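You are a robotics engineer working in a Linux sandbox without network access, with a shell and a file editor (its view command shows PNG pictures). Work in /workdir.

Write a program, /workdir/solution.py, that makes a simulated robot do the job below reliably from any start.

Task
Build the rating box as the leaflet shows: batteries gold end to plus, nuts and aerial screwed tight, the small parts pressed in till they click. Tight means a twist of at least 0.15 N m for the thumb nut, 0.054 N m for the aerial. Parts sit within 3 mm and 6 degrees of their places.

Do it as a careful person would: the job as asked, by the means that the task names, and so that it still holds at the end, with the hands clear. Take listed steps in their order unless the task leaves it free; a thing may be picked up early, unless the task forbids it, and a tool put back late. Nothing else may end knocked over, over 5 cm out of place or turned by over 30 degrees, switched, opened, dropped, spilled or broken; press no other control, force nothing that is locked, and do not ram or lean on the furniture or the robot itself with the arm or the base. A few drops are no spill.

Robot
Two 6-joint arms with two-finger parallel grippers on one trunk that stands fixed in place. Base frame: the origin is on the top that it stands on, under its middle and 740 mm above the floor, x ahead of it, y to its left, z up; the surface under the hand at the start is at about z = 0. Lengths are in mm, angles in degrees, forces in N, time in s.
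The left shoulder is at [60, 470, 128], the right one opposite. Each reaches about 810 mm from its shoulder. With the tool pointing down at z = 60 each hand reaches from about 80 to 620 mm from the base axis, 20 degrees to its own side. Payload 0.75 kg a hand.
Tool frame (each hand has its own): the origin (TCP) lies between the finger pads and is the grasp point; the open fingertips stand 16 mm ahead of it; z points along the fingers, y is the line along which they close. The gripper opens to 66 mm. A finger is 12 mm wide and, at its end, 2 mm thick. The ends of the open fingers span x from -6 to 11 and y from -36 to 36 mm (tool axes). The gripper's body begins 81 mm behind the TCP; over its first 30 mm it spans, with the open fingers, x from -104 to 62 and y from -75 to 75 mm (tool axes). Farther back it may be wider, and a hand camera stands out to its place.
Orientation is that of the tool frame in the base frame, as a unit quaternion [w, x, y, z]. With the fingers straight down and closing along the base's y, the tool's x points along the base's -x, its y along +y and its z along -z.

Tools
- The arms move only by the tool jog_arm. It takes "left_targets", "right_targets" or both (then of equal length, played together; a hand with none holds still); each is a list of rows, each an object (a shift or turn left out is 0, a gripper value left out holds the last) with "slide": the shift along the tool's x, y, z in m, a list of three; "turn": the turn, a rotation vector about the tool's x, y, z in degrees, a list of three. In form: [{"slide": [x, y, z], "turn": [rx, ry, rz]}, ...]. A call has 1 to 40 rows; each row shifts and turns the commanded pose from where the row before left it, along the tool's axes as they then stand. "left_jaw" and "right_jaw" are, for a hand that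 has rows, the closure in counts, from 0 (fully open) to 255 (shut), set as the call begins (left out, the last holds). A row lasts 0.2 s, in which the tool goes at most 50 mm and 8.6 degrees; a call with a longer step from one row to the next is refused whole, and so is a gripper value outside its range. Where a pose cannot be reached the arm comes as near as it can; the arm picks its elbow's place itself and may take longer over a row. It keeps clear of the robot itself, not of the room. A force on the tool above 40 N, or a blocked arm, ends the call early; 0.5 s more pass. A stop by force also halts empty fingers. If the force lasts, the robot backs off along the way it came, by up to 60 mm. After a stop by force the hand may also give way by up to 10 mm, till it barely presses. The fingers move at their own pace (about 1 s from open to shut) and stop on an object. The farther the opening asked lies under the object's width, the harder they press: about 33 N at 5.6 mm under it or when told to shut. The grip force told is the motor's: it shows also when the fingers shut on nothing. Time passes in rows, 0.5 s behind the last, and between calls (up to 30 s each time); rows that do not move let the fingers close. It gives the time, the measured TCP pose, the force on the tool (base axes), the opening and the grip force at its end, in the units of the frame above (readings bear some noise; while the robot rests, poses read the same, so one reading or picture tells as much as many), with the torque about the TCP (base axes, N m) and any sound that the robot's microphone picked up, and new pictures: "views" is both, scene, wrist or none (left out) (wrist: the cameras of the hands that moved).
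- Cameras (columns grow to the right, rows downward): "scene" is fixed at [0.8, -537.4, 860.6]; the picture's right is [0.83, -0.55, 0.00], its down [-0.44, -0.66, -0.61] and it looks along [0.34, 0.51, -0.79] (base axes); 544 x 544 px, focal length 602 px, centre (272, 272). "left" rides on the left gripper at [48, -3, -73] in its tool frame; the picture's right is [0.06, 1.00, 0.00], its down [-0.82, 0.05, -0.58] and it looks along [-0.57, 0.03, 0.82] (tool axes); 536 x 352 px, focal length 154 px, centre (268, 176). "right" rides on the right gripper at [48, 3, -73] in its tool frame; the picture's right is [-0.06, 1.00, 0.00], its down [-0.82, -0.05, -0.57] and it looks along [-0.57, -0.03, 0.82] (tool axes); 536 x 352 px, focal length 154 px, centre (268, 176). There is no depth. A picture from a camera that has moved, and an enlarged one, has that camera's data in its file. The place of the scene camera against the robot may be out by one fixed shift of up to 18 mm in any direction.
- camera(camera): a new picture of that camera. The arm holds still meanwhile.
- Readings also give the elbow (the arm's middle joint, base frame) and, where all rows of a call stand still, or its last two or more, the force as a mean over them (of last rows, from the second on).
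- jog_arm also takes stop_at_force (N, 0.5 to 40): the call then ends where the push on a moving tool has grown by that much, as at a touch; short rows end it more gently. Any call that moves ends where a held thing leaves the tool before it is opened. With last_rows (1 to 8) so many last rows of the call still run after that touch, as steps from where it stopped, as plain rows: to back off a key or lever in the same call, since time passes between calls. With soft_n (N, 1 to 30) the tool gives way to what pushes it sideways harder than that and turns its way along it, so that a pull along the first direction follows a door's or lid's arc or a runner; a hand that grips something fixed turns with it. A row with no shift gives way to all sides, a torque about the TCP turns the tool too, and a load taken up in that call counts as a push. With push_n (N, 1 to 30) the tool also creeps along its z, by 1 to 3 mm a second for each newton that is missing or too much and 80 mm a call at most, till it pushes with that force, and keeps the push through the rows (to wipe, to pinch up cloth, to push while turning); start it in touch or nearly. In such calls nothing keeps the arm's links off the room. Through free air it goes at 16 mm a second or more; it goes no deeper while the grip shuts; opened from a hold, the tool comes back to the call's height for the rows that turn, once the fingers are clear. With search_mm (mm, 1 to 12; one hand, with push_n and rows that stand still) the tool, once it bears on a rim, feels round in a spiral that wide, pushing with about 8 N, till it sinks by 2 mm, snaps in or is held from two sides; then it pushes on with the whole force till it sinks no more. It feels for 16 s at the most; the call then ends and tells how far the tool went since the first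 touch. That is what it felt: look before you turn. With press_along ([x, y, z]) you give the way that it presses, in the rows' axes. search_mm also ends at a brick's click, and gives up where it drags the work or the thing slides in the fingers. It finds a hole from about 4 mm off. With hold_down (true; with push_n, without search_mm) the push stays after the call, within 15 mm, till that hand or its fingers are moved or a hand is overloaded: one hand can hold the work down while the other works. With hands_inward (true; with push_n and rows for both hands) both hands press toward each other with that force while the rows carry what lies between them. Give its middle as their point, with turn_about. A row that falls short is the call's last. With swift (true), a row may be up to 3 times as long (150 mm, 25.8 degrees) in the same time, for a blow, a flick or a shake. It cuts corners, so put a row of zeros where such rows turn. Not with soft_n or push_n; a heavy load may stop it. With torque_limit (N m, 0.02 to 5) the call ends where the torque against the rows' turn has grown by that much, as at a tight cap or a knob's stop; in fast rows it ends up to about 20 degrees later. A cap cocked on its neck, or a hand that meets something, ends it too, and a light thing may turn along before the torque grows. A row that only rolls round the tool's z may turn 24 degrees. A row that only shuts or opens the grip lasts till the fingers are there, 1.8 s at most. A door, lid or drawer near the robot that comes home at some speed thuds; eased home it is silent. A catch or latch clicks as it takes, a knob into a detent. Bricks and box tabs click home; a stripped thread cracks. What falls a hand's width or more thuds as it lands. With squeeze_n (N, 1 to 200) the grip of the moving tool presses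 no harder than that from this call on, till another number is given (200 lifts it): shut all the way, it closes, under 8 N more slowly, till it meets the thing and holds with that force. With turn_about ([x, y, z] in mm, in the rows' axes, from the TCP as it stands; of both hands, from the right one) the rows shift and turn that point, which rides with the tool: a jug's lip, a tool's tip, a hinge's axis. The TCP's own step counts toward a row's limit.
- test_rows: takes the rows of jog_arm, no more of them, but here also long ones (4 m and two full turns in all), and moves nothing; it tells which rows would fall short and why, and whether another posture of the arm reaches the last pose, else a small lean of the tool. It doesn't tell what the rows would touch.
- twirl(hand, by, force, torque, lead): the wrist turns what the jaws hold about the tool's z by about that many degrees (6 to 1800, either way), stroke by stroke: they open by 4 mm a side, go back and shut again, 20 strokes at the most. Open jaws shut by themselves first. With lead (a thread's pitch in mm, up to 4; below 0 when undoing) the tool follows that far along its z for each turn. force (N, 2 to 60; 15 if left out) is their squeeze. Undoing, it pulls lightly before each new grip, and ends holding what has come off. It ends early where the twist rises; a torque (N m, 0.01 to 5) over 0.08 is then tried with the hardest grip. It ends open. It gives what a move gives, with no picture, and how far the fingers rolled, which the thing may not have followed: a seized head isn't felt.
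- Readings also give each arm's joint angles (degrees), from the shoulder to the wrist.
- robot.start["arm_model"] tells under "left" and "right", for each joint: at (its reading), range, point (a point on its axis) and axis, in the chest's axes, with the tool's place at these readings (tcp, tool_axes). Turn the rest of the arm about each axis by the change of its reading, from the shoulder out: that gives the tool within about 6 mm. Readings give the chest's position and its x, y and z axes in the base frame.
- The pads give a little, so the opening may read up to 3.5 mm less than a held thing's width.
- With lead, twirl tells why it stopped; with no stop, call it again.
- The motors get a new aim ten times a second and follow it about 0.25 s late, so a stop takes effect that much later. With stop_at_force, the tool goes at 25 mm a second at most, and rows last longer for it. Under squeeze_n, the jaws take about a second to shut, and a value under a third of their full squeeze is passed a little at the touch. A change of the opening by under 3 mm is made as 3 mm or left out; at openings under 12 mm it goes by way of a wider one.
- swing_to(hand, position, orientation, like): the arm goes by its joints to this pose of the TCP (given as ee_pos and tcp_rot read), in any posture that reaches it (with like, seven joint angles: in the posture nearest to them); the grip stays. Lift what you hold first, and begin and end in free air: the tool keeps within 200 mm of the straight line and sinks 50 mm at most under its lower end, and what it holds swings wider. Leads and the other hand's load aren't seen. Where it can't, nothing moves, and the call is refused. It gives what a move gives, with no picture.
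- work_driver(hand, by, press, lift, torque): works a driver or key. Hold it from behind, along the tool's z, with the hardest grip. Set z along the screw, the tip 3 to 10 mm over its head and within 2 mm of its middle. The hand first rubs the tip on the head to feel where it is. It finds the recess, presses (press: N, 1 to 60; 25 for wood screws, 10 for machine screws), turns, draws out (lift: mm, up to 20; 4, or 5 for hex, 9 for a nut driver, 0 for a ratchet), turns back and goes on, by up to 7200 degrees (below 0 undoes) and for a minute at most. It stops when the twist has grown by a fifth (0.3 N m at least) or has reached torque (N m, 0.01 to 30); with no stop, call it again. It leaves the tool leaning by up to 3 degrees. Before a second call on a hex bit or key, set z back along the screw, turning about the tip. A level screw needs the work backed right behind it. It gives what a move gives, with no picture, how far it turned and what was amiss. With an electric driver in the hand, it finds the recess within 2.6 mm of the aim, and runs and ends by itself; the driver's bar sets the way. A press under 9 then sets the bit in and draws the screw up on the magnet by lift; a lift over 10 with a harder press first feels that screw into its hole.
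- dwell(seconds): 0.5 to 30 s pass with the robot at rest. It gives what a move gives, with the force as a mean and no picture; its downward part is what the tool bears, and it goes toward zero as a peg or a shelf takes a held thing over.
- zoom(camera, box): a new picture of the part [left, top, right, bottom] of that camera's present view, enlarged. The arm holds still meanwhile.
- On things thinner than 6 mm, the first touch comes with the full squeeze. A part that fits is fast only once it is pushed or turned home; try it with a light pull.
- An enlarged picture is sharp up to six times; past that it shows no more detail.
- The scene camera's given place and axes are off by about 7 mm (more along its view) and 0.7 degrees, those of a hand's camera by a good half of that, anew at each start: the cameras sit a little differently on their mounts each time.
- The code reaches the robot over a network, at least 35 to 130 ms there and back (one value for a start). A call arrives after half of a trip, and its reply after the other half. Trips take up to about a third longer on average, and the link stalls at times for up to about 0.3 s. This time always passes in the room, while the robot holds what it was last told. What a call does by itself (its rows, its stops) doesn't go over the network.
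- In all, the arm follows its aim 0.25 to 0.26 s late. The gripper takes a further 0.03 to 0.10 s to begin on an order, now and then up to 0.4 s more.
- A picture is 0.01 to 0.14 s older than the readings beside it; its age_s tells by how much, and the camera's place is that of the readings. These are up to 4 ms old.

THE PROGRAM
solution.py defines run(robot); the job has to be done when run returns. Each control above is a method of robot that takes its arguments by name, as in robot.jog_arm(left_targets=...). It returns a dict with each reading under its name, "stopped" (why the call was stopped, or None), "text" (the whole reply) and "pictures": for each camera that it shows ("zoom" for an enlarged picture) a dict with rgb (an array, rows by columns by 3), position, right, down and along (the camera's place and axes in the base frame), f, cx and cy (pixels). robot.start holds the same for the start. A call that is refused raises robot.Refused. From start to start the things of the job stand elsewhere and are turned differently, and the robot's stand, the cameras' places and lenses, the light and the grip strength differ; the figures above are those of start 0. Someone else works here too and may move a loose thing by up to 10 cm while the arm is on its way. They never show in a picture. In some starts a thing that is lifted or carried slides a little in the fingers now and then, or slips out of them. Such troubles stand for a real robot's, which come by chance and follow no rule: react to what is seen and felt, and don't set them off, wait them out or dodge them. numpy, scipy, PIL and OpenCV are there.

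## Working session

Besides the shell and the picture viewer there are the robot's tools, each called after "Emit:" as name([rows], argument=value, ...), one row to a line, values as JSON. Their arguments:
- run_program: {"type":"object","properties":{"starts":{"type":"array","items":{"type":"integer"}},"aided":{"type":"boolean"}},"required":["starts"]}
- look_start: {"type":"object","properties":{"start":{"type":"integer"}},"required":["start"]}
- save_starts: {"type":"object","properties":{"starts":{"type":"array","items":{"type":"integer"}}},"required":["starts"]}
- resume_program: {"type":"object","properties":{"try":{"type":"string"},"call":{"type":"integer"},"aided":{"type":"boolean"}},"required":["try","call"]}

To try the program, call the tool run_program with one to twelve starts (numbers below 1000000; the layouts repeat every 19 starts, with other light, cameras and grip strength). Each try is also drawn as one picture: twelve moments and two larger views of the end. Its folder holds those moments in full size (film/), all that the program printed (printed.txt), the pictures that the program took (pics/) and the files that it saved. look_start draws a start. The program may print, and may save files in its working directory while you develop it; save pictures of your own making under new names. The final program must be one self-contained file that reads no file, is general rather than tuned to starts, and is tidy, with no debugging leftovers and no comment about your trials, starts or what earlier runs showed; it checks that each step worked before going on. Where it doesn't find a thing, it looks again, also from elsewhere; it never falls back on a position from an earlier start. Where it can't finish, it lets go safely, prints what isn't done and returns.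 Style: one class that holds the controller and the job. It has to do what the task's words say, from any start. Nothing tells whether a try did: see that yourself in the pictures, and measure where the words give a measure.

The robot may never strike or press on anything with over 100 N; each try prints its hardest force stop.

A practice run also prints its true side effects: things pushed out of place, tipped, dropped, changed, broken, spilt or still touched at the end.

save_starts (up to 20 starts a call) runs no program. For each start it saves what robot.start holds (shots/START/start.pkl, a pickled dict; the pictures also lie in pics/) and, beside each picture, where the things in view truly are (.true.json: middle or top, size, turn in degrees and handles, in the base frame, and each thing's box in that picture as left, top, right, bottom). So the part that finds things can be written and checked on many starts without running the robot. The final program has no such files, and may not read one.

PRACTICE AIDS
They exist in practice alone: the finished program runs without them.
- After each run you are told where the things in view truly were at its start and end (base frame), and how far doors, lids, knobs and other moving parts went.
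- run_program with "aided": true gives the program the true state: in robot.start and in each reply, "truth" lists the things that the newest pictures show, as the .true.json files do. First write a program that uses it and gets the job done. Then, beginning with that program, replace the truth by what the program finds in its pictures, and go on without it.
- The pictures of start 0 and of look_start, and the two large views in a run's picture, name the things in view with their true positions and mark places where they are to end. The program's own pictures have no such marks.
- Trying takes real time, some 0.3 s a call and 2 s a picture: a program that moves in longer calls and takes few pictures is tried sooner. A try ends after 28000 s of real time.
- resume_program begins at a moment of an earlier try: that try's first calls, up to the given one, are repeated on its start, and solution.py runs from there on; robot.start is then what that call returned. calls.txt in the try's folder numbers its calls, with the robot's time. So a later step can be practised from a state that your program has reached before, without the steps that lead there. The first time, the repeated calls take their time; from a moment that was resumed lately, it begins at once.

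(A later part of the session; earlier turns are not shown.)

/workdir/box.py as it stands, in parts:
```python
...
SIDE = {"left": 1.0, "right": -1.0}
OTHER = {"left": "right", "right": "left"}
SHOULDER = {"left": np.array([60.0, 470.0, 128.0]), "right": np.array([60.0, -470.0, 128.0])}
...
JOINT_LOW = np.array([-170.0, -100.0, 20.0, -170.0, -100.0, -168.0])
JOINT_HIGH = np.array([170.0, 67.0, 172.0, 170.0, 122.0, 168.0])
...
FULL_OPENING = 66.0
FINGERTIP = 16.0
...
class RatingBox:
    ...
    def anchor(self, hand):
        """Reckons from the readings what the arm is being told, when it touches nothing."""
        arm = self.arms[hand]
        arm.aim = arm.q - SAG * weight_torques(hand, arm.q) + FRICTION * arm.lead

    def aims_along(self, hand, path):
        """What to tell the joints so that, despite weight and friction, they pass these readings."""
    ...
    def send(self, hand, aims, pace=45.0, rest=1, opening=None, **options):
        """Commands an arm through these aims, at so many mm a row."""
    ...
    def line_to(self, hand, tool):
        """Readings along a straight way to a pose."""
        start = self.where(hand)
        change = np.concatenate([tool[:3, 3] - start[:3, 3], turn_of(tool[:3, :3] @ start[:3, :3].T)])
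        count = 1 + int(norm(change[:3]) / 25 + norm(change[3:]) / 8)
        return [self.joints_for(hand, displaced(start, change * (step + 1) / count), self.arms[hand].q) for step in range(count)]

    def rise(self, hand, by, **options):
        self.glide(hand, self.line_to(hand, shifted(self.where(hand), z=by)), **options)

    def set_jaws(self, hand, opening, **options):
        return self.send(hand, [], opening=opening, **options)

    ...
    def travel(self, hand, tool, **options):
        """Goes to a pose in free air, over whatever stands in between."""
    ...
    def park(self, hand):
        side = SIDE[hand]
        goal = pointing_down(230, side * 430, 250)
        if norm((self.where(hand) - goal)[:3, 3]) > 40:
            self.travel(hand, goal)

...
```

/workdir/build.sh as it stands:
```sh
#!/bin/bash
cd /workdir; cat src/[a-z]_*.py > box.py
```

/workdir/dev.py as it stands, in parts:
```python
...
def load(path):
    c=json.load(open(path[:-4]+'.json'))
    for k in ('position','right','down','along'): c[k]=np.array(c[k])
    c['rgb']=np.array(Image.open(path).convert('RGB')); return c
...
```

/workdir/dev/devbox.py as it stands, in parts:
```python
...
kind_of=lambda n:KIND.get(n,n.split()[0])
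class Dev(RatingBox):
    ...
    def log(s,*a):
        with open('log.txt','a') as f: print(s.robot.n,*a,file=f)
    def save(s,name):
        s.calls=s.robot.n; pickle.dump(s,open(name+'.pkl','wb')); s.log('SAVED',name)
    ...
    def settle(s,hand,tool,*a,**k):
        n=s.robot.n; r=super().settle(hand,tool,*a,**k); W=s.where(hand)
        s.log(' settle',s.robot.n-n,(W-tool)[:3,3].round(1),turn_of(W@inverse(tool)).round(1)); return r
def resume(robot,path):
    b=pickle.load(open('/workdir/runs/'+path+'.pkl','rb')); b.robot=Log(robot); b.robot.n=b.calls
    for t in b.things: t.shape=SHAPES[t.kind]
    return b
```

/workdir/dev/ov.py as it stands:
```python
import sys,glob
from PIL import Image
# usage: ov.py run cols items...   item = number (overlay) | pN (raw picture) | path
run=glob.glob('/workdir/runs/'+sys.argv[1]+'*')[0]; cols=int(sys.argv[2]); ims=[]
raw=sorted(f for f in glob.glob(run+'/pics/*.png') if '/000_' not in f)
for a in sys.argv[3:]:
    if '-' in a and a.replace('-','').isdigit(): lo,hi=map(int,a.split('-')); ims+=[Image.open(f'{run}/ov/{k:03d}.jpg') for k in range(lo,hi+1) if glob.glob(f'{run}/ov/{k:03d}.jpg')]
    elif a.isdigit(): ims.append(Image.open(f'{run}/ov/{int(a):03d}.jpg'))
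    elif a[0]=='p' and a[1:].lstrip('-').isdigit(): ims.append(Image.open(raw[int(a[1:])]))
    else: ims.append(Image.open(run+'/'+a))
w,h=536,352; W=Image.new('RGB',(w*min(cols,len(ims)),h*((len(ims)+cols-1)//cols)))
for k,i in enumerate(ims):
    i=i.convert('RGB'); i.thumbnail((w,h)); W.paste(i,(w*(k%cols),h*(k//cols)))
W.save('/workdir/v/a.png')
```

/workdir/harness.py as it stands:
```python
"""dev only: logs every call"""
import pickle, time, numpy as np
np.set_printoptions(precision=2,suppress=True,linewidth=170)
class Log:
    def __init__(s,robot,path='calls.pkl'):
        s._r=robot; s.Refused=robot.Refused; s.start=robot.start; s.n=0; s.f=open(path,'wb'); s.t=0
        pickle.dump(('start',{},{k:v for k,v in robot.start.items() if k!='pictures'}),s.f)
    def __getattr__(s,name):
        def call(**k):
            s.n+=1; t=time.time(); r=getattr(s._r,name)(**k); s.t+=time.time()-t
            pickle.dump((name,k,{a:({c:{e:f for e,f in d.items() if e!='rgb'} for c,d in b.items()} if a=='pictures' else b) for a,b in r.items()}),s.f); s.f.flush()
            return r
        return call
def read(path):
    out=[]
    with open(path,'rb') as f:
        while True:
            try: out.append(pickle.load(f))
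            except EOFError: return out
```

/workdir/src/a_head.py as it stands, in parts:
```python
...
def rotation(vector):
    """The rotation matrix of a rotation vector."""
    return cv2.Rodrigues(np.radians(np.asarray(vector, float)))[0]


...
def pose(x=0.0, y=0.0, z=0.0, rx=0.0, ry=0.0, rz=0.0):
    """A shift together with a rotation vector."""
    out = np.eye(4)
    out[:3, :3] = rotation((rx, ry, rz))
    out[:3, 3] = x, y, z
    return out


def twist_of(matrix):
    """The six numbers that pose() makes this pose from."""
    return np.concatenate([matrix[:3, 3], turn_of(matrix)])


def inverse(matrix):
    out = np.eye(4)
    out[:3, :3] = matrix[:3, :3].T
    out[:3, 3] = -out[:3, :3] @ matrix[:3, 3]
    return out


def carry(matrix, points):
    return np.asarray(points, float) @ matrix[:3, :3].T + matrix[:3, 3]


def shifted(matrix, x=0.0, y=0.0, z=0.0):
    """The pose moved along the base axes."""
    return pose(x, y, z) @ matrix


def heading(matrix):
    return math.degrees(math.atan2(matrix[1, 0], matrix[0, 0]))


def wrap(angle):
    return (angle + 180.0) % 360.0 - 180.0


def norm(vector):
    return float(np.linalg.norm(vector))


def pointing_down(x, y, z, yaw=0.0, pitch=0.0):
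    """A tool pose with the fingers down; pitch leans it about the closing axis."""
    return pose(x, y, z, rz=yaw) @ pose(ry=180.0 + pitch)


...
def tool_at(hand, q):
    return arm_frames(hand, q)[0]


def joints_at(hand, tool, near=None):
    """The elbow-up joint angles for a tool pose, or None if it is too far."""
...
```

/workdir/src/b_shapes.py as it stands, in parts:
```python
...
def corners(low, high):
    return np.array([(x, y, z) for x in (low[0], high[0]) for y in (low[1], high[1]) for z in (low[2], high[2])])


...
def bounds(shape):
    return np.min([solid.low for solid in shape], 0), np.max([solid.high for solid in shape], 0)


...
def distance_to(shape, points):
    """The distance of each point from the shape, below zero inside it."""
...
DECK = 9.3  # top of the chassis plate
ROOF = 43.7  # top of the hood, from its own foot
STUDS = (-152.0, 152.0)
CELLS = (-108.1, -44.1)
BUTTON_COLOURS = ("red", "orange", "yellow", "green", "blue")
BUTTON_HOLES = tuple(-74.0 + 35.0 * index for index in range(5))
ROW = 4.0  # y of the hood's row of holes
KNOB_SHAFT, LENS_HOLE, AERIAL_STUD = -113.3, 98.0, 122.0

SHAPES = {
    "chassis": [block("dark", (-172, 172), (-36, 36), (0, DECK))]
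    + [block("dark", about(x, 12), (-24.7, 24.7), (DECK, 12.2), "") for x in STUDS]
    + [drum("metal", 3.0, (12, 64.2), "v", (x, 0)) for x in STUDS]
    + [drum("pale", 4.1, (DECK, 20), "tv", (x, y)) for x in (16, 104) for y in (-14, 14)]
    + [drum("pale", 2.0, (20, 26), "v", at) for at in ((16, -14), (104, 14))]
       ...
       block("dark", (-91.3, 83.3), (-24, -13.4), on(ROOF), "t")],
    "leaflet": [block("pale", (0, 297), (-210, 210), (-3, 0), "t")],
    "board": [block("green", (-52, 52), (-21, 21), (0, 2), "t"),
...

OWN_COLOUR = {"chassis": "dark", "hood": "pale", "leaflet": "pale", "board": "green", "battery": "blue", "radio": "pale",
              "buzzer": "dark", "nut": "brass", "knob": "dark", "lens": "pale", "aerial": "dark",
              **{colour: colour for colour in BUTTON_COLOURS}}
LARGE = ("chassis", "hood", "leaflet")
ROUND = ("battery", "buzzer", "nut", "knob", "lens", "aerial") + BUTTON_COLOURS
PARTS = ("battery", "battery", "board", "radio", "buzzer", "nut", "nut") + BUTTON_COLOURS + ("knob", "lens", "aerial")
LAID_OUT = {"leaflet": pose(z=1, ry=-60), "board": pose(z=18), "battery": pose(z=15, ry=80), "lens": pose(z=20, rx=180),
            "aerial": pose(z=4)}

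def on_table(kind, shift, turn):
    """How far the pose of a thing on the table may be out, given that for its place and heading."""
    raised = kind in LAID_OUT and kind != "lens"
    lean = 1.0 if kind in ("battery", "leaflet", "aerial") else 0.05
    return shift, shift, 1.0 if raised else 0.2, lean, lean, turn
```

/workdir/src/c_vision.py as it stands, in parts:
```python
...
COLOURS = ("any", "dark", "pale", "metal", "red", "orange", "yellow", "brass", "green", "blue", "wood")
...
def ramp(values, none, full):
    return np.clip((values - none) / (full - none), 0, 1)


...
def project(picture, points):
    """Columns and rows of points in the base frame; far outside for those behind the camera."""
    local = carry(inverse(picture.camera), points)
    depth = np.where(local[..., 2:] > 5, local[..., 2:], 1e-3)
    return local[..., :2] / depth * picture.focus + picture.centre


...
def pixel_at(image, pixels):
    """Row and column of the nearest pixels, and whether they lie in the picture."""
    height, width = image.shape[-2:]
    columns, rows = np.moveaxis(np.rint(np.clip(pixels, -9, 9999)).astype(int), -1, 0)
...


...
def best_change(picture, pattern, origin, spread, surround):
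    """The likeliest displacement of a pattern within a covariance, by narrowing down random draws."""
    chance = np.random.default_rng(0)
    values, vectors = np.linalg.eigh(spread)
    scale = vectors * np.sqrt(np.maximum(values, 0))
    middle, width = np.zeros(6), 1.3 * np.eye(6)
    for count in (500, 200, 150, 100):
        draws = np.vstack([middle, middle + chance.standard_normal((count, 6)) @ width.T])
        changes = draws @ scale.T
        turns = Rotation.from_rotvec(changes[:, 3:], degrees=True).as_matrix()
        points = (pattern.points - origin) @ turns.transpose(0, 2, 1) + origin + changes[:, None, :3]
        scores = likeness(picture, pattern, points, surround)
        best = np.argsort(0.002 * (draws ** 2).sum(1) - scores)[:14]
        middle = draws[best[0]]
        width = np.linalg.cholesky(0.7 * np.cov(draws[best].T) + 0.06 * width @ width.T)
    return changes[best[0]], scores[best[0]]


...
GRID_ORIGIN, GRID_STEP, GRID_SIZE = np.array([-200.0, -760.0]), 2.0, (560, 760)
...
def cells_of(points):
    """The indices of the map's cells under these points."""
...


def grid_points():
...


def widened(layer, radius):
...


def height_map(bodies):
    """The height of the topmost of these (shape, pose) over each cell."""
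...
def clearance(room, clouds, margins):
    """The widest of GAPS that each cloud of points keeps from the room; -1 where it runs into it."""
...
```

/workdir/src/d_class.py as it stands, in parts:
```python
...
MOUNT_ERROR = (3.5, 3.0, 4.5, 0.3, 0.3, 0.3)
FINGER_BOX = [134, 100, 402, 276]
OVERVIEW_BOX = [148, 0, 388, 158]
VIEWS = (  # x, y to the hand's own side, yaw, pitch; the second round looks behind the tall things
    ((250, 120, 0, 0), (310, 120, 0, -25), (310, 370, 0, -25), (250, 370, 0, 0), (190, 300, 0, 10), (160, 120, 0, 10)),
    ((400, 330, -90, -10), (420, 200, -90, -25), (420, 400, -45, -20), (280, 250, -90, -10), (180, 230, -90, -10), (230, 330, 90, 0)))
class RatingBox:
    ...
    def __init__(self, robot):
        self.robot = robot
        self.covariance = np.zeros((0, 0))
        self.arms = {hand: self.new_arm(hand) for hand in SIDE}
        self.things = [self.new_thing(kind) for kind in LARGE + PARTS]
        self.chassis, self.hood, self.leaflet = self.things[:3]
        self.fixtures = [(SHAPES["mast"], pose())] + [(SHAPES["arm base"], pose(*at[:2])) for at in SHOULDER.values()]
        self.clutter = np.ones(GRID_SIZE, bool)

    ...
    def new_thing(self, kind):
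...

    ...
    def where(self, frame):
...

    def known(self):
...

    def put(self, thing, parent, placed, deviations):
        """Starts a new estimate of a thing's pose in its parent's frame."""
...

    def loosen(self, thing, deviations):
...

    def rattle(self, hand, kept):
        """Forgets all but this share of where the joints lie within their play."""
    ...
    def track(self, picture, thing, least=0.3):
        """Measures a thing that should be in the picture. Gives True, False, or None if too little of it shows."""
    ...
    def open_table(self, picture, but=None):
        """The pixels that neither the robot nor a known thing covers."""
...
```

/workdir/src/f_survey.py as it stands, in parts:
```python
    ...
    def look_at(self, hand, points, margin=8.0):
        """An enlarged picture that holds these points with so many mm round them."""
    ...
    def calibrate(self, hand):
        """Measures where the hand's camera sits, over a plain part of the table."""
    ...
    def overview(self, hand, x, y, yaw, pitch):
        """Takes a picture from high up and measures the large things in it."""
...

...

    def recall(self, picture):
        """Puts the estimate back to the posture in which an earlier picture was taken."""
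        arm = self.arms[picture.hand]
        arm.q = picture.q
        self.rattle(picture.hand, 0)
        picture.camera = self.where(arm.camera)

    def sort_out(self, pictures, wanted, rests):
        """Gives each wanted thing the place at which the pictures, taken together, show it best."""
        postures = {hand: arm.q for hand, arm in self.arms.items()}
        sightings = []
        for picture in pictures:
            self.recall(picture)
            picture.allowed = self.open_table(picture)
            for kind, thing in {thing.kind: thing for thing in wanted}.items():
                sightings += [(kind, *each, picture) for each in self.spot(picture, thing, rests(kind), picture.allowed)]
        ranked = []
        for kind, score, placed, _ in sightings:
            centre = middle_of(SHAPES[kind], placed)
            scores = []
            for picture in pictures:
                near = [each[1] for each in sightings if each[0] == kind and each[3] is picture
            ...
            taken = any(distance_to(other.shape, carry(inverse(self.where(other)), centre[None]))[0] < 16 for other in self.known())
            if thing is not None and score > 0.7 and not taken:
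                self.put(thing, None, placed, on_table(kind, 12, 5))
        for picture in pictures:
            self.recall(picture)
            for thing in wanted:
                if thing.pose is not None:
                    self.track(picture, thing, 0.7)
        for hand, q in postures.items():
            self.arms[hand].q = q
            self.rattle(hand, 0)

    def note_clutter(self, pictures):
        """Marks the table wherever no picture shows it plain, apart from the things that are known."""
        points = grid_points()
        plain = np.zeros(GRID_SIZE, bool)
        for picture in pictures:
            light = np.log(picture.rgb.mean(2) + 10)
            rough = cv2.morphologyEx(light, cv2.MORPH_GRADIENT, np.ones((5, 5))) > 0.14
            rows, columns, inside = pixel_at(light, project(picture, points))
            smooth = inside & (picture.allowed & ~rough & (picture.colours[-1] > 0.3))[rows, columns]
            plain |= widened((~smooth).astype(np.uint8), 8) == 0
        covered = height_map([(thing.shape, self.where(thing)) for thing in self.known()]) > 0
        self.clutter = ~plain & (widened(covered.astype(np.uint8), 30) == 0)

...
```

View /workdir/v/a.png

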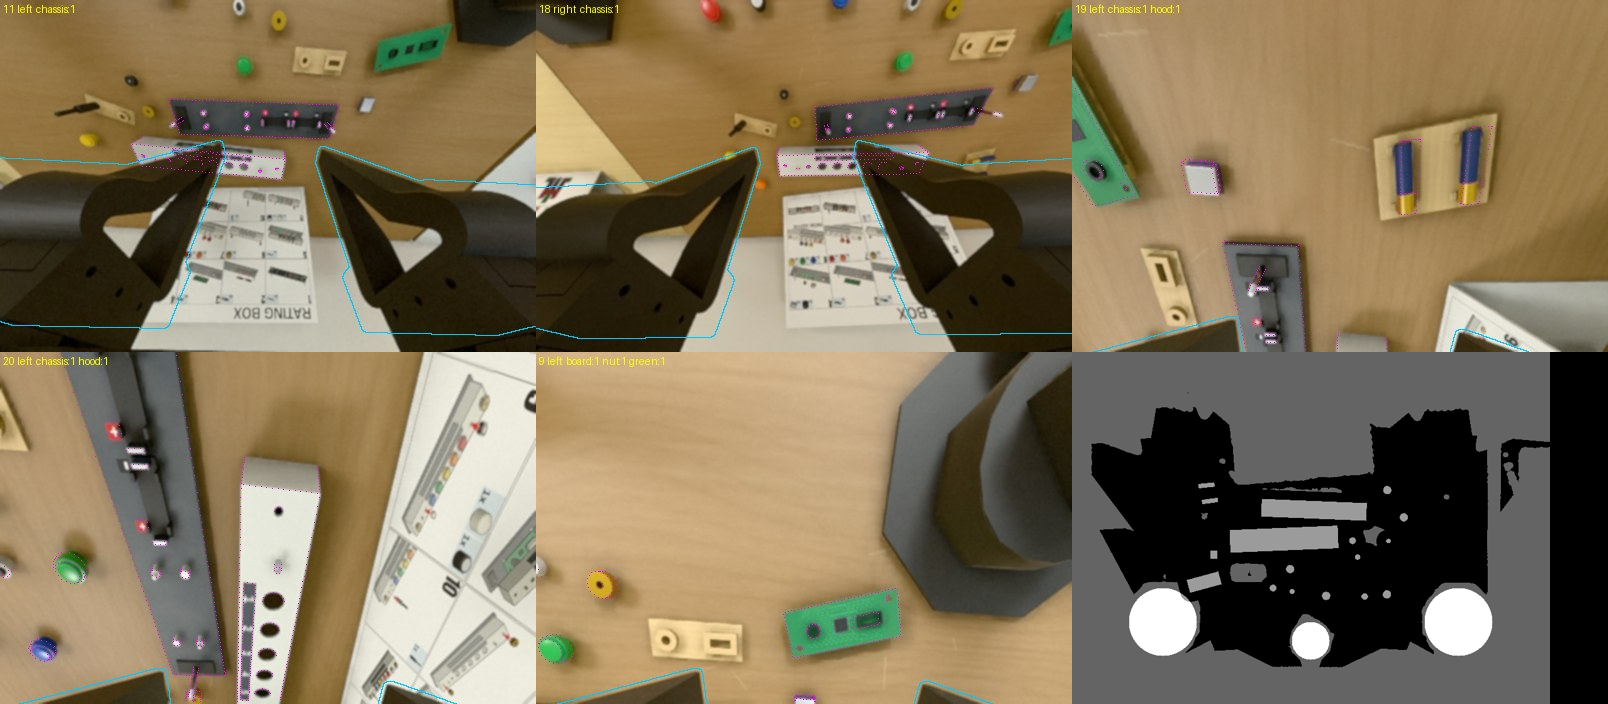

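```bash
cd /workdir; python - <<'E'
s=open('src/f_survey.py').read()
a=s.index('    def note_clutter'); 
s=s[:a]+'''    def map_table(self, pictures):
        """Notes where the table is not plain, and finds the leaflet by the part of it that it covers."""
        points = grid_points()
        plain, bare, paper = np.zeros((3, *GRID_SIZE), bool)
        for picture in pictures:
            allowed = self.open_table(picture)
            rough = cv2.morphologyEx(np.log(picture.rgb.mean(2) + 10), cv2.MORPH_GRADIENT, np.ones((5, 5))) > 0.14
            rows, columns, inside = pixel_at(allowed, project(picture, points))
            wood, pale = (inside & (allowed & (picture.colours[COLOURS.index(name)] > 0.3))[rows, columns] for name in ("wood", "pale"))
            plain |= widened((~wood | rough[rows, columns]).astype(np.uint8), 6) == 0
            bare |= wood
            paper |= pale
        self.clutter = ~plain & (widened(height_map([(self.hood.shape, self.hood.pose)]), 24) == 0)
        foot = leaflet_foot(np.where(bare, -1.0, paper))
        if foot is not None:
            self.fixtures.append((SHAPES["leaflet"], foot @ pose(ry=-LEAFLET_LEAN)))

    def survey(self):
        """Finds all the things on the table."""
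        pictures = []
        mapped = False
        for views in VIEWS:
            for hand in SIDE:
                pictures += [self.overview(hand, *view) for view in views]
                self.park(hand)
            if self.chassis.pose is None or self.hood.pose is None:
                continue
            if not mapped:
                self.review(pictures, lambda: self.map_table(pictures))
                mapped = True
            self.sort_out(pictures, [thing for thing in self.things if thing.pose is None], lambda kind: [LAID_OUT.get(kind, pose())])
            if len(self.known()) == len(self.things):
                return
'''
s=s.replace('''                self.review(pictures, lambda: self.map_table(pictures))
''','''                self.map_table(pictures)
''').replace('''        for picture in pictures:
            allowed = self.open_table(picture)
            rough''','''        for picture in self.recalled(pictures):
            allowed = self.open_table(picture)
            rough''')
a=s.index('    def recall(');b=s.index('    def sort_out')
s=s[:a]+'''    def recalled(self, pictures):
        """Goes through earlier pictures, with the estimate put back to the posture in which each was taken."""
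        for picture in pictures:
            arm = self.arms[picture.hand]
            now, arm.q = arm.q, picture.q
            self.rattle(picture.hand, 0)
            picture.camera = self.where(arm.camera)
            yield picture
            arm.q = now
            self.rattle(picture.hand, 0)

'''+s[b:]
s=s.replace('''        postures = {hand: arm.q for hand, arm in self.arms.items()}
''','').replace('''        for picture in pictures:
            self.recall(picture)
''','''        for picture in self.recalled(pictures):
''').replace('''        for hand, q in postures.items():
            self.arms[hand].q = q
            self.rattle(hand, 0)
''','')
open('src/f_survey.py','w').write(s)
s=open('src/d_class.py').read()
s=s.replace("self.chassis, self.hood, self.leaflet = self.things[:3]","self.chassis, self.hood, self.board = self.things[:3]")
s=s.replace("[self.new_thing(kind) for kind in LARGE + PARTS]","[self.new_thing(kind) for kind in KINDS]")
open('src/d_class.py','w').write(s)
s=open('src/b_shapes.py').read()
s=s.replace(' "leaflet": "pale",','').replace('LARGE = ("chassis", "hood", "leaflet")\n','')
s=s.replace('PARTS = ("battery", "battery", "board", "radio",','KINDS = ("chassis", "hood", "board", "battery", "battery", "radio",')
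s=s.replace('"leaflet": pose(z=1, ry=-60), ','').replace('("battery", "leaflet", "aerial")','("battery", "aerial")').replace('(-3, 0), "t")]','(-3, 0))]')
s=s.replace('KNOB_SHAFT, LENS_HOLE','LEAFLET_LEAN = 60.0\nKNOB_SHAFT, LENS_HOLE')
s=s.replace('''

def on_table(''','''
# How each thing is held: its width, the height of the point between the pads, and that point in the tool's frame.
HOLDS = {"hood": (56.2, 31, (2, 0, 2)), "board": (42, 1, (3, 0, 11)), "battery": (14, 0, (3, 0, 12.5)),
         "radio": (22, 11, (3, 0, 11.5)), "buzzer": (17.6, 10, (3, 0, 11)), "nut": (21.6, 12.6, (0, 0, 8)),
         "knob": (20.6, 10, (3, 0, 10)), "lens": (16.2, 12, (3, 0, 12)), "aerial": (14.6, 16, (0, 0, 8)),
         **{colour: (26.4, 16, (3, 0, 13)) for colour in BUTTON_COLOURS}}
PITCHES = (0, -10, 10, -20, 20, -32, 35, -55)


def variants(kind, placed):
    """The poses that are as good as this one."""
    return [placed @ pose(rz=spin) for spin in range(0, 360, 15 if kind in ROUND else 180 if kind == "radio" else 360)]


def grips_of(kind, placed):
    """Ways to hold a thing that lies in this pose: a name for the grip, the thing's pose spun to suit it, the tool's pose."""
    _, height, pad = HOLDS[kind]
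    standing = kind in ROUND and abs(placed[2, 2]) > 0.8
    axis = placed[:3, 2 if kind in ROUND else 0]
    along = math.degrees(math.atan2(axis[1], axis[0]))
    for yaw in range(0, 360, 15) if standing else (along, along + 180):
        closing = placed[:3, :3].T @ rotation((0, 0, yaw))[:, 1]
        spun = placed @ pose(rz=math.degrees(math.atan2(-closing[0], closing[1]))) if kind in ROUND else placed
        for pitch in PITCHES:
            tool = pointing_down(*carry(placed, (0, 0, height)), yaw, pitch) @ pose(*np.negative(pad))
            yield (pitch, standing or yaw), spun, tool


def on_table(''')
open('src/b_shapes.py','w').write(s)
s=open('src/c_vision.py').read()
s+='''

def leaflet_foot(covered):
    """The pose of the leaflet's lower edge, from a map with 1 for paper and -1 for bare table; None if there is none."""
    probes = np.mgrid[-28:100:8, -244:245:12].reshape(2, -1).T
    inside = (probes[:, 0] > 0) & (np.abs(probes[:, 1]) < 210)
    weights = np.where(inside, 1 / inside.sum(), -1 / (~inside).sum())
    places = np.mgrid[250:680:6, -400:401:10].reshape(2, -1).T
    yaws = np.arange(-24, 25, 3)
    scores = np.array([covered[cells_of(places[:, None] + probes @ rotation((0, 0, yaw))[:2, :2].T)] @ weights for yaw in yaws])
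    yaw, place = np.unravel_index(scores.argmax(), scores.shape)
    return pose(*places[place], rz=yaws[yaw]) if scores.max() > 0.9 else None
'''
open('src/c_vision.py','w').write(s)
E
cat > src/g_plan.py <<'E'

    # ------------------------------------------------------------ choosing how to carry a thing

    def strain(self, hand, tool, room, body):
        """How awkward a tool pose and the way down to it are; infinite if they cannot be had."""
        if abs(tool[2, 1]) > 0.15 or tool[2, 2] > -0.5:
            return math.inf
        postures = [joints_at(hand, shifted(tool, *-self.arms[hand].errors[18:] + (0, 0, lift))) for lift in (0, STANDOFF + 10)]
        if any(q is None for q in postures):
            return math.inf
        slack = np.minimum(postures - JOINT_LOW * (1, 1, 1, 1, 0, 1), JOINT_HIGH - postures).min(0) - (5, 3, 4, 10, 18, 12)
        gap = clearance(room, carry(tool, body[0]), body[1])
        if slack.min() < 0 or gap < 0:
            return math.inf
        lean = math.degrees(math.acos(min(-tool[2, 2], 1)))
        tight = np.square(ramp(slack, np.array([20, 10, 30, 40, 25, 40]), 0)) @ (1, 1, 2.5, 1, 1, 1)
        return (lean / 25) ** 2 + tight + 12 / (2 + gap) + 0.001 * abs(postures[0][5]) + 0.004 * abs(postures[0][3])

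    def takes(self, thing, placed, room):
        """The best way to take a thing that lies in this pose, for each hand and grip."""
        body = self.body(HOLDS[thing.kind][0] + JAW_SLACK)
        palm = body[0][body[0][:, 2] < -50]
        best = {}
        for name, spun, tool in grips_of(thing.kind, placed):
            grip = inverse(spun) @ tool
            for hand in SIDE:
                cost = self.strain(hand, tool, room, body)
                if cost < best.get((hand, name), (math.inf,))[0] and distance_to(thing.shape, carry(grip, palm)).min() > 8:
                    best[hand, name] = (cost, hand, spun, grip)
        return sorted(best.values(), key=lambda take: take[0])

    def best_move(self, thing, takes, target, room, final):
        """The easiest way from one of these takes to a target pose."""
        body = self.body(HOLDS[thing.kind][0] + JAW_SLACK / 2)
        best = SimpleNamespace(cost=math.inf)
        for cost, hand, spun, grip in takes:
            if cost > best.cost or (final and thing.kind in SCREWED and grip[2, 2] > -0.995):
                continue
            for goal in variants(thing.kind, target):
                total = cost + self.strain(hand, goal @ grip, room, body)
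                if total < best.cost:
                    best = SimpleNamespace(cost=total, hand=hand, start=spun, grip=grip, goal=goal, final=final)
        return best

    def stopovers(self, thing, seat, room):
        """Poses on free table at which a thing might be put down on its way, the likeliest first."""
        here = self.where(thing)
        if thing.kind == "hood":
            rests = [pose(rz=heading(here) + turn) for turn in range(0, 360, 45)]
        elif thing.kind in ROUND and (here[2, 2] < -0.8 or thing.kind == "battery"):
            radius = HOLDS[thing.kind][0] / 2
            rests = [pose(z=radius, rz=yaw) @ pose(ry=90) @ pose(z=-HOLDS[thing.kind][1]) for yaw in range(0, 360, 30)]
        else:
            rests = [pose()] if thing.kind in ROUND else [pose(rz=yaw) for yaw in range(0, 360, 45)]
        spots = np.mgrid[90:531:20, -400:401:20, 0:1].reshape(3, -1).T
        hands = [min(SHOULDER.values(), key=lambda shoulder: norm(shoulder - each[:3, 3])) for each in (here, seat)]
        reach = np.array([np.linalg.norm((spots - shoulder)[:, :2], axis=1) for shoulder in hands])
        effort = (np.abs(reach - 380) ** 3).sum(0) + 1000 * np.linalg.norm(spots - here[:3, 3], axis=1)
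        margin = 8 if thing.kind == "hood" else 24
        low, high = bounds(thing.shape)
        footprint = np.mgrid[tuple(slice(one - margin, two + margin, 9j if two - one < 99 else 50j) for one, two in zip(low, high))]
        taken = self.clutter | (room[2] > 0)
        found = []
        for rest in rests:
            free = ~taken[cells_of(spots[:, None] + carry(rest, footprint.reshape(3, -1).T))].any(1)
            chosen = []
            for index in np.flatnonzero(free)[np.argsort(effort[free])]:
                if len(chosen) < 12 and all(norm(spots[index] - spots[other]) > 35 for other in chosen):
                    chosen.append(index)
            found += [(rank, pose(*spots[index]) @ rest) for rank, index in enumerate(chosen)]
        return [placed for _, placed in sorted(found, key=lambda each: each[0])][:60]

    def plan(self, thing, seat):
        """The next move that brings a thing nearer to its seat: straight there, or to a place for a better grip."""
        room = self.room(but=(thing,))
        takes = self.takes(thing, self.where(thing), room)
        best = self.best_move(thing, takes, seat, room, True)
        score = best.cost
        for stop in self.stopovers(thing, seat, room) if score > STOPOVER_COST + 3 else ():
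            first = self.best_move(thing, takes, stop, room, False)
            if first.cost + STOPOVER_COST < score:
                rest = min(self.best_move(thing, self.takes(thing, stop, room), seat, room, True).cost, 100)
                if first.cost + STOPOVER_COST + rest < score:
                    best, score = first, first.cost + STOPOVER_COST + rest
        if math.isinf(score):
            raise RuntimeError(f"no hand can bring the {thing.kind} to its place")
        return best
E
cat > src/h_handle.py <<'E'

    # ------------------------------------------------------------ handling

    def box_of(self, thing):
        return carry(self.where(thing), corners(*bounds(thing.shape)))

    def close_look(self, hand, thing, margin):
        """Measures a thing on the table from near by."""
        self.loosen(thing, on_table(thing.kind, 2.5, 2) * np.array([1, 1, 0, 0, 0, 1]))
        return self.track(self.look_at(hand, self.box_of(thing), margin), thing, 0.2)

    def lower(self, hand, tool, **options):
        """Goes on down to a pose; the arm may meet something on the way."""
        return self.send(hand, self.aims_along(hand, self.line_to(hand, tool)), pace=6, **options)

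    def pick(self, thing, move):
        """Takes a thing from the table. Gives whether it is in the hand."""
        hand, arm = move.hand, self.arms[move.hand]
        width = HOLDS[thing.kind][0]
        thing.pose = move.start
        self.park(OTHER[hand])
        self.travel(hand, shifted(move.start @ move.grip, z=STANDOFF), opening=FULL_OPENING)
        if not self.close_look(hand, thing, 25):
            return False
        tip = carry(self.where(thing) @ move.grip, (0, 0, FINGERTIP))[2]
        above = min(self.box_of(thing)[:, 2].max() - tip + 6, 28)
        self.settle(hand, shifted(self.where(thing) @ move.grip, z=above), 1.0)
        if not self.close_look(hand, thing, 10):
            return False
        tool = self.where(thing) @ move.grip
        self.settle(hand, shifted(tool, z=above), 0.8, opening=width + JAW_SLACK)
        self.lower(hand, tool)
        self.anchor(hand)
        self.set_jaws(hand, 0, rest=3)
        if abs(arm.opening - width + 1.5) > 3:
            self.set_jaws(hand, width + JAW_SLACK, rest=2)
            self.rise(hand, STANDOFF)
            return False
        held = inverse(self.where(hand)) @ self.where(thing)
        held[1, 3] -= carry(held, (0, 0, HOLDS[thing.kind][1]))[1]
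        self.put(thing, hand, held, (1.5, 0.3, 1.0, 2, 3, 2))
        arm.load = thing
        self.rise(hand, STANDOFF, pace=15)
        return True

    def tool_for(self, thing, goal):
        """The tool's pose that brings the held thing to a goal."""
        return goal @ inverse(thing.pose)

    def sight(self, hand, thing, base, seat):
        """Measures the held thing, and what it goes onto, in one picture."""
        around = carry(self.where(base) @ seat, corners((-30, -30, 0), (30, 30, 0)))
        picture = self.look_at(hand, np.vstack([self.box_of(thing), around]), 5)
        self.loosen(thing, (0.7, 0.1, 0.7, 1, 2, 1))
        return self.track(picture, thing, 0.1), self.track(picture, base, 0.05)

    def press(self, hand, force, rows=8, **options):
        """Pushes straight down with this force."""
        down = tool_at(hand, self.arms[hand].aim)[2, :3] * -1
        reply = self.send(hand, [], rest=rows, push_n=force, press_along=down.tolist(), **options)
        self.anchor(hand)
        return reply
E
python - <<'E'
s=open('/workdir/src/d_class.py').read()
s=s.replace("FINGER_BOX =","STANDOFF = 42.0  # above a grip, where the hand stops to look\nJAW_SLACK = 12.0\nSTOPOVER_COST = 4.0\nFINGER_BOX =")
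open('/workdir/src/d_class.py','w').write(s)
s=open('/workdir/src/b_shapes.py').read()
s=s.replace('KINDS = (','SCREWED = ("nut", "aerial")\nKINDS = (')
open('/workdir/src/b_shapes.py','w').write(s)
E
./build.sh
cat > solution.py <<'E'
import sys; sys.path[:0]=['/workdir/dev']
from devbox import *
def run(robot):
    b=Dev(Log(robot))
    for h in SIDE: b.calibrate(h)
    b.survey(); b.save('surveyed')
    print('calls',b.calls,'missing',[t.kind for t in b.things if t.pose is None],'leaflet',[twist_of(f[1]@pose(ry=60))[[0,1,5]] for f in b.fixtures[3:]])
    Image.fromarray((b.clutter*100+(b.room()[0]>0)*155).astype(np.uint8)[::-1,::-1]).save('clutter.png')
E
```

```text
(no output)
```

Emit:
run_program(starts=[2,18], aided=true)

```text
start 2: the program ran to its end; ended at 43 s after 36 calls; force stops 0; side effects: none; picture: runs/016_start2/film.png
truly, at the start (base frame, mm): rating box chassis middle [296.0, 46.0, 33.0], turned 90.0 degrees; circuit board middle [232.0, 347.0, 22.0], turned -108.0 degrees; rating box hood middle [393.0, 8.0, 28.0], turned 89.0 degrees; battery middle [373.0, 258.0, 15.0], turned -94.0 degrees; battery middle [423.0, 255.0, 15.0], turned -94.0 degrees; radio module middle [356.0, 328.0, 8.0], turned 180.0 degrees; buzzer middle [468.0, 161.0, 8.0], turned 106.0 degrees; thumb nut middle [134.0, -181.0, 9.0], turned -107.0 degrees; thumb nut middle [282.0, -194.0, 9.0], turned -138.0 degrees; red push button middle [337.0, -233.0, 12.0], turned 146.0 degrees; orange push button middle [92.0, -297.0, 12.0], turned 159.0 degrees; yellow push button middle [410.0, -228.0, 12.0], turned 18.0 degrees; green push button middle [196.0, 2.0, 12.0], turned -51.0 degrees; blue push button middle [503.0, -268.0, 12.0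], turned 147.0 degrees; volume knob middle [312.0, -350.0, 9.0], turned 124.0 degrees; lamp lens middle [226.0, -312.0, 10.0], turned 95.0 degrees
truly, at the end (base frame, mm): rating box chassis middle [296.0, 46.0, 33.0], turned 90.0 degrees; circuit board middle [232.0, 347.0, 22.0], turned -108.0 degrees; rating box hood middle [393.0, 8.0, 28.0], turned 89.0 degrees; battery middle [373.0, 258.0, 15.0], turned -94.0 degrees; battery middle [423.0, 255.0, 15.0], turned -94.0 degrees; radio module middle [356.0, 328.0, 8.0], turned 180.0 degrees; buzzer middle [468.0, 161.0, 8.0], turned 106.0 degrees; thumb nut middle [134.0, -181.0, 9.0], turned -107.0 degrees; thumb nut middle [282.0, -194.0, 9.0], turned -138.0 degrees; red push button middle [337.0, -233.0, 12.0], turned 146.0 degrees; orange push button middle [92.0, -297.0, 12.0], turned 159.0 degrees; yellow push button middle [410.0, -228.0, 12.0], turned 18.0 degrees; green push button middle [196.0, 2.0, 12.0], turned -51.0 degrees; blue push button middle [503.0, -268.0, 12.0], turned 147.0 degrees; volume knob middle [312.0, -350.0, 9.0], turned 124.0 degrees; lamp lens middle [226.0, -312.0, 10.0], turned 95.0 degrees
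calls 36 missing [] leaflet [array([538.,  30.,   0.])]

start 18: the program ran to its end; ended at 97 s after 62 calls; force stops 0; side effects: none; picture: runs/016_start18/film.png
truly, at the start (base frame, mm): rating box chassis middle [361.0, -28.0, 33.0], turned 97.0 degrees; circuit board middle [174.0, 254.0, 22.0], turned -88.0 degrees; rating box hood middle [481.0, 40.0, 28.0], turned -91.0 degrees; battery middle [461.0, 303.0, 15.0], turned -67.0 degrees; battery middle [507.0, 323.0, 15.0], turned -67.0 degrees; radio module middle [250.0, -88.0, 8.0], turned -166.0 degrees; buzzer middle [269.0, 313.0, 8.0], turned 88.0 degrees; thumb nut middle [335.0, 267.0, 9.0], turned 45.0 degrees; thumb nut middle [422.0, -248.0, 9.0], turned 172.0 degrees; red push button middle [540.0, -329.0, 12.0], turned -34.0 degrees; orange push button middle [92.0, -71.0, 12.0], turned -177.0 degrees; yellow push button middle [256.0, -324.0, 12.0], turned 149.0 degrees; green push button middle [490.0, -213.0, 12.0], turned -99.0 degrees; blue push button middle [165.0, 32.0, 12.0], turned 157.0 degrees; volume knob middle [131.0, -256.0, 9.0], turned -146.0 degrees; lamp lens middle [368.0, -466.0, 10.0], turned 179.0 degrees
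truly, at the end (base frame, mm): rating box chassis middle [361.0, -28.0, 33.0], turned 97.0 degrees; circuit board middle [174.0, 254.0, 22.0], turned -88.0 degrees; rating box hood middle [481.0, 40.0, 28.0], turned -91.0 degrees; radio module middle [250.0, -88.0, 8.0], turned -166.0 degrees; buzzer middle [269.0, 313.0, 8.0], turned 88.0 degrees; thumb nut middle [335.0, 267.0, 9.0], turned 45.0 degrees; thumb nut middle [422.0, -248.0, 9.0], turned 172.0 degrees; red push button middle [540.0, -329.0, 12.0], turned -34.0 degrees; orange push button middle [92.0, -71.0, 12.0], turned -177.0 degrees; yellow push button middle [256.0, -324.0, 12.0], turned 149.0 degrees; green push button middle [490.0, -213.0, 12.0], turned -99.0 degrees; blue push button middle [165.0, 32.0, 12.0], turned 157.0 degrees; volume knob middle [131.0, -256.0, 9.0], turned -146.0 degrees; lamp lens middle [368.0, -466.0, 10.0], turned 179.0 degrees; aerial middle [350.0, -294.0, 42.0], turned 167.0 degrees; board rest middle [174.0, 254.0, 9.0], turned -88.0 degrees
calls 62 missing [] leaflet [array([556.,   0.,   3.])]
```

```bash
cd /workdir; cat >> src/b_shapes.py <<'E'


# The leaflet's steps: what goes where on which base.
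STEPS = ([("battery", "chassis", pose(x, 0, 19.3, ry=90)) for x in CELLS]
         + [("board", "chassis", pose(60, 0, 20)), ("radio", "board", pose(-20, 0, 2)), ("buzzer", "board", pose(28, 0, 2.6)),
            ("hood", "chassis", pose(z=DECK))]
         + [("nut", "hood", pose(x, 0, ROOF)) for x in STUDS]
         + [(colour, "hood", pose(x, ROW, ROOF - 11)) for colour, x in zip(BUTTON_COLOURS, BUTTON_HOLES)]
         + [("knob", "hood", pose(KNOB_SHAFT, ROW, ROOF)), ("lens", "hood", pose(LENS_HOLE, ROW, ROOF - 5)),
            ("aerial", "hood", pose(AERIAL_STUD, ROW, ROOF))])
E
./build.sh; cat > dev/pl.py <<'E'
import sys; sys.path[:0]=['/workdir/dev']
from devbox import *
def desc(tool):
    yaw=heading(tool@pose(ry=180)@np.eye(4)); y=tool[:3,1]; yaw=math.degrees(math.atan2(-y[0],y[1])); z=rotation((0,0,-yaw))@tool[:3,2]
    return f'({tool[0,3]:.0f},{tool[1,3]:.0f}) y{yaw:.0f} p{math.degrees(math.atan2(-z[0],-z[2])):.0f}'
def dry(path,verbose=True):
    b=pickle.load(open(path,'rb')); out=[]
    for t in b.things: t.shape=SHAPES[t.kind]
    for kind,base,seat in STEPS:
        th=[t for t in b.things if t.kind==kind and not t.fitted][0]; base=getattr(b,base)
        for k in range(4):
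            t0=time.time()
            try: m=b.plan(th,b.where(base)@seat)
            except RuntimeError as e: out.append(f'{kind} FAIL'); break
            if verbose or not m.final or m.cost>5 or k: out.append(f'{kind} {m.hand[0]} {m.cost:.1f} {desc(m.start@m.grip)}>{desc(m.goal@m.grip)}'+('' if m.final else ' RELAY')+(f' {time.time()-t0:.0f}s' if time.time()-t0>3 else ''))
            th.pose=m.goal
            if m.final: break
        th.parent,th.pose,th.fitted=base,seat,True
    return out
if __name__=='__main__':
    for p in sys.argv[1:]: print(p,*dry(f'runs/{p}/surveyed.pkl'),sep=' | ')
E
python dev/pl.py 016_start2 016_start18; grep -E "pic(1[7-9]|2[0-9])" runs/016_start18/log.txt | grep -vE "chassis|hood" | cut -c1-70
```

```text
016_start2 | battery l 1.7 (376,260) y81 p0>(289,-58) y-91 p-8 | battery l 1.4 (427,255) y81 p-0>(290,6) y-91 p-7 | board l 1.2 (235,351) y71 p-0>(293,109) y-91 p-0 | radio l 1.0 (360,327) y-1 p-0>(292,89) y-91 p-0 | buzzer l 2.9 (468,155) y-150 p-0>(295,137) y-61 p-0 | hood r 1.5 (389,14) y88 p-10>(291,53) y89 p-10 | nut r 1.7 (136,-182) y75 p-0>(288,-100) y59 p0 | nut r 0.9 (283,-196) y45 p-0>(170,-60) y75 p0 RELAY | nut l 1.7 (170,-60) y-75 p-0>(295,204) y-46 p-0 | red r 1.0 (339,-233) y45 p-0>(287,-19) y74 p0 | orange r 2.0 (94,-294) y75 p-0>(287,16) y74 p0 | yellow r 1.6 (409,-230) y30 p-10>(288,49) y74 p-10 | green l 1.3 (200,-3) y-45 p-0>(289,80) y-76 p-0 | blue r 3.7 (498,-272) y30 p-20>(289,116) y89 p-20 | knob r 1.7 (314,-349) y30 p-0>(286,-59) y59 p0 | lens r 8.5 (235,-315) y-15 p35>(97,56) y150 p-55 RELAY | lens FAIL | aerial r 1.0 (218,-253) y60 p-0>(130,80) y60 p-1 RELAY | aerial l 2.5 (130,80) y-75 p-0>(290,174) y-76 p-0
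016_start18 | battery l 6.7 (464,301) y-73 p-0>(255,20) y-0 p7 RELAY | battery r 1.3 (253,20) y-0 p-0>(377,-132) y97 p0 | battery l 2.8 (469,305) y106 p-10>(370,-70) y-83 p-18 | board l 2.0 (176,250) y-88 p-0>(357,35) y97 p-0 | radio r 2.2 (253,-89) y13 p-10>(360,13) y97 p-10 | buzzer l 2.5 (273,310) y-45 p-0>(356,58) y-53 p0 | hood l 2.6 (484,39) y-90 p-20>(470,59) y-90 p-20 RELAY | hood l 6.5 (470,62) y90 p-0>(470,58) y-90 p-0 RELAY | hood l 2.0 (470,58) y-90 p-10>(365,-29) y-83 p-10 | nut l 0.9 (337,266) y-30 p-0>(170,-40) y-75 p-0 RELAY | nut r 1.7 (170,-40) y75 p-0>(383,-178) y37 p0 | nut r 1.2 (424,-249) y30 p-0>(170,-40) y75 p-0 RELAY | nut l 1.7 (170,-40) y-75 p-0>(346,123) y-53 p0 | red r 1.0 (546,-328) y30 p-0>(370,-98) y82 p0 | orange r 1.7 (96,-74) y-30 p-0>(365,-64) y97 p0 | yellow r 1.5 (260,-323) y30 p-0>(361,-29) y97 p0 | green r 1.6 (492,-214) y30 p-10>(357,4) y82 p-10 | blue l 1.3 (167,28) y-75 p-0>(354,35) y-68 p0 | knob r 1.8 (134,-254) y75 p0>(375,-138) y67 p0 | lens r 10.6 (375,-476) y-60 p35>(146,-27) y60 p-55 RELAY | lens l 9.3 (154,-13) y-120 p-55>(350,79) y82 p35 | aerial r 0.9 (352,-296) y30 p-0>(170,-40) y75 p-1 RELAY | aerial l 2.5 (170,-40) y-75 p-0>(346,93) y-68 p0
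```

```bash
cd /workdir; grep -E "battery" runs/016_start18/log.txt | cut -c1-110; grep -E "pic[0-9]+ " runs/016_start18/log.txt | awk '$1==62{print $3}' | sort | uniq -c | tr '\n' ' '; cat > dev/t.py <<'E'
from pl import *
b=pickle.load(open('runs/016_start2/surveyed.pkl','rb'))
for kind,base,seat in STEPS[:-2]:
    th=[t for t in b.things if t.kind==kind and not t.fitted][0]; th.parent,th.pose,th.fitted=getattr(b,base),seat,True
th=[t for t in b.things if t.kind=='lens'][0]; room=b.room((th,)); seat=b.where(b.hood)@STEPS[-2][2]; body=b.body(22)
for name,placed in (('seat',seat),('table',pose(250,200,0)),('table',pose(170,0,0))):
  print(name,[(h[0],desc(s@g),round(float(c),1)) for c,h,s,g in b.takes(th,placed,room) if g[2,2]>-.83])
st=b.stopovers(th,seat,room); print(len(st),[tuple(p[:2,3].round().tolist()) for p in st[::12]])
print([[(h[0],desc(s@g)[-9:],round(float(c),1)) for c,h,s,g in b.takes(th,p,room) if g[2,2]<-.5] for p in st[:12]])
E
python dev/t.py; python dev/ov.py 016_start18 2 7 clutter.png
```

```text
36  pic6 battery True score 0.66 seen 1.00 share 0.89 moved [-0.4 -1.3 -3.2  3.2  1.7 -0.8]
36  pic7 battery True score 0.70 seen 1.00 share 0.79 moved [ 0.8  3.8 -1.9 -0.1  0.2  1. ]
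62  pic6 battery True score 0.69 seen 0.72 share 0.81 moved [-47.1  -8.7  -5.1   1.3   1.5  -6.5]
      1 battery seat [('l', '(292,159) y75 p35', 3.4)]
table [('l', '(241,200) y180 p35', 4.2), ('l', '(242,200) y-0 p-55', 7.9)]
table [('l', '(165,8) y120 p35', 4.6), ('l', '(166,7) y-60 p-55', 8.1), ('r', '(166,-7) y60 p-55', 8.2)]
60 [(118.0, 0.0), (118.0, -40.0), (118.0, 40.0), (158.0, -60.0), (78.0, -80.0)]
[[('r', 'y180 p-32', 2.4), ('l', 'y180 p-32', 2.4)], [('l', '-150 p-32', 3.9), ('r', '-150 p-32', 5.1)], [('l', '-120 p-32', 5.0), ('l', '-120 p-55', 11.5)], [], [], [], [], [], [], [], [('r', 'y120 p-32', 5.0)], [('r', 'y150 p-32', 3.1)]]
```

View /workdir/v/a.png

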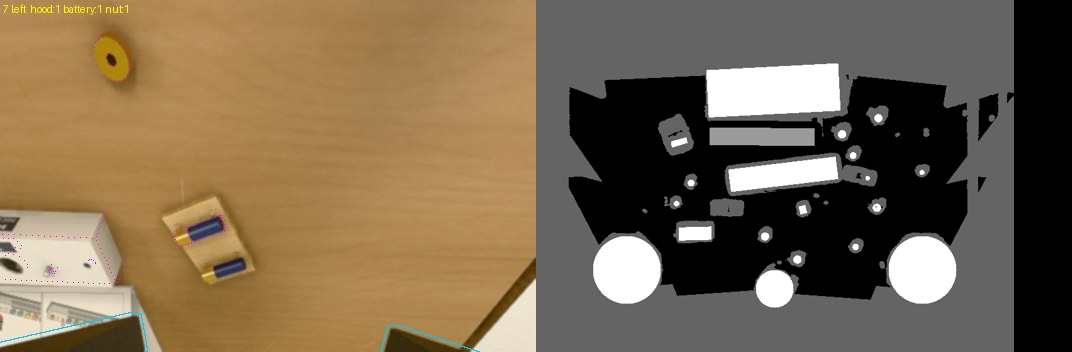

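```bash
cd /workdir; python - <<'E'
s=open('src/c_vision.py').read()
s=s.replace("draws = np.vstack([middle, middle + chance.standard_normal((count, 6)) @ width.T])","draws = np.clip(np.vstack([middle, middle + chance.standard_normal((count, 6)) @ width.T]), -3.2, 3.2)")
open('src/c_vision.py','w').write(s)
E
./build.sh; cat >> dev/devbox.py <<'E'
def tell(b,*kinds,hand=None):
    """true pose of things relative to the true chassis"""
    r=b.robot.camera(camera='scene'); T=r.get('truth',[])
    if hand: T=T+b.robot.camera(camera=hand).get('truth',[])
    ch=[t for t in T if 'chassis' in t['name']]; C=pose(*ch[0]['centre'][:2],0,rz=ch[0]['yaw']) if ch else np.eye(4)
    if ch: print('  chassis',ch[0]['centre'],ch[0]['yaw'],end=' ')
    for t in {(t['name'],tuple(t['centre'])):t for t in T}.values():
        if kind_of(t['name']) in kinds: print('|',t['name'],carry(inverse(C),t['centre']).round(1),round(wrap(t['yaw']-heading(C)),1),t['tilt'],end=' ')
    print()
def state(b,hand,label=''):
    a=b.arms[hand]; r=b.reply
    s=f'{label} n{b.robot.n} F{a.force} open {a.opening} stop {r["stopped"]} sound {r.get("sound")}'
    if a.load is not None: s+=' part@chassis '+str(twist_of(inverse(b.where(b.chassis))@b.where(a.load)).round(1))
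    else: s+=' tip@chassis '+str(carry(inverse(b.where(b.chassis))@b.where(hand),(3,0,16)).round(1))
    print(s)
E
cat > solution.py <<'E'
import sys; sys.path[:0]=['/workdir/dev']
from devbox import *
def run(robot):
    b=resume(robot,'016_start2/surveyed')
    kind,base,seat=STEPS[0]; th=b.things[3]; base=b.chassis
    m=b.plan(th,b.where(base)@seat); h=m.hand; seat=inverse(b.where(base))@m.goal
    ok=b.pick(th,m); state(b,h,f'pick {ok}')
    if not ok: return
    b.travel(h,shifted(b.tool_for(th,m.goal),z=STANDOFF))
    print(b.sight(h,th,base,seat))
    b.settle(h,shifted(b.tool_for(th,b.where(base)@seat),z=20))
    print(b.sight(h,th,base,seat)); b.save('hover'); state(b,h); print(th.pose.round(2))
E
```

```text
(no output)
```

Emit:
resume_program(try="016_start2", call=36, aided=true)

```text
start 2: the program ran to its end; ended at 90 s after 21 calls; force stops 0; side effects: rating cell0 is still touched; picture: runs/017_start2/film.png
truly, at the start (base frame, mm): rating box chassis middle [296.0, 46.0, 33.0], turned 90.0 degrees; circuit board middle [232.0, 347.0, 22.0], turned -108.0 degrees; rating box hood middle [393.0, 8.0, 28.0], turned 89.0 degrees; battery middle [373.0, 258.0, 15.0], turned -94.0 degrees; battery middle [423.0, 255.0, 15.0], turned -94.0 degrees; radio module middle [356.0, 328.0, 8.0], turned 180.0 degrees; buzzer middle [468.0, 161.0, 8.0], turned 106.0 degrees; thumb nut middle [134.0, -181.0, 9.0], turned -107.0 degrees; thumb nut middle [282.0, -194.0, 9.0], turned -138.0 degrees; red push button middle [337.0, -233.0, 12.0], turned 146.0 degrees; orange push button middle [92.0, -297.0, 12.0], turned 159.0 degrees; yellow push button middle [410.0, -228.0, 12.0], turned 18.0 degrees; green push button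 middle [196.0, 2.0, 12.0], turned -51.0 degrees; blue push button middle [503.0, -268.0, 12.0], turned 147.0 degrees; volume knob middle [312.0, -350.0, 9.0], turned 124.0 degrees; lamp lens middle [226.0, -312.0, 10.0], turned 95.0 degrees
truly, at the end (base frame, mm): rating box chassis middle [296.0, 46.0, 33.0], turned 90.0 degrees; circuit board middle [232.0, 347.0, 22.0], turned -108.0 degrees; rating box hood middle [393.0, 8.0, 28.0], turned 89.0 degrees; battery middle [295.0, -61.0, 41.0], turned 89.0 degrees; battery middle [422.0, 255.0, 15.0], turned -94.0 degrees; radio module middle [356.0, 328.0, 8.0], turned 180.0 degrees; buzzer middle [468.0, 161.0, 8.0], turned 106.0 degrees; thumb nut middle [134.0, -181.0, 9.0], turned -107.0 degrees; thumb nut middle [282.0, -194.0, 9.0], turned -138.0 degrees; red push button middle [337.0, -233.0, 12.0], turned 146.0 degrees; orange push button middle [92.0, -297.0, 12.0], turned 159.0 degrees; yellow push button middle [410.0, -228.0, 12.0], turned 18.0 degrees; green push button middle [196.0, 2.0, 12.0], turned -51.0 degrees; blue push button middle [503.0, -268.0, 12.0], turned 147.0 degrees; volume knob middle [312.0, -350.0, 9.0], turned 124.0 degrees; lamp lens middle [226.0, -312.0, 10.0], turned 95.0 degrees
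pick True n50 F[-0.6 -0.7 -1.5] open 12.8 stop None sound None part@chassis [210.6 -76.4  56.   -2.7 -82.7  -2.9]
(True, True)
(True, True)
 n57 F[ 0.6  1.1 -0.6] open 12.8 stop None sound None part@chassis [-109.     0.4   37.6 -127.1    0.6 -127.5]
[[-0.08  0.    1.    3.65]
 [ 0.    1.   -0.   -0.02]
 [-1.    0.   -0.08 11.81]
 [ 0.    0.    0.    1.  ]]
```

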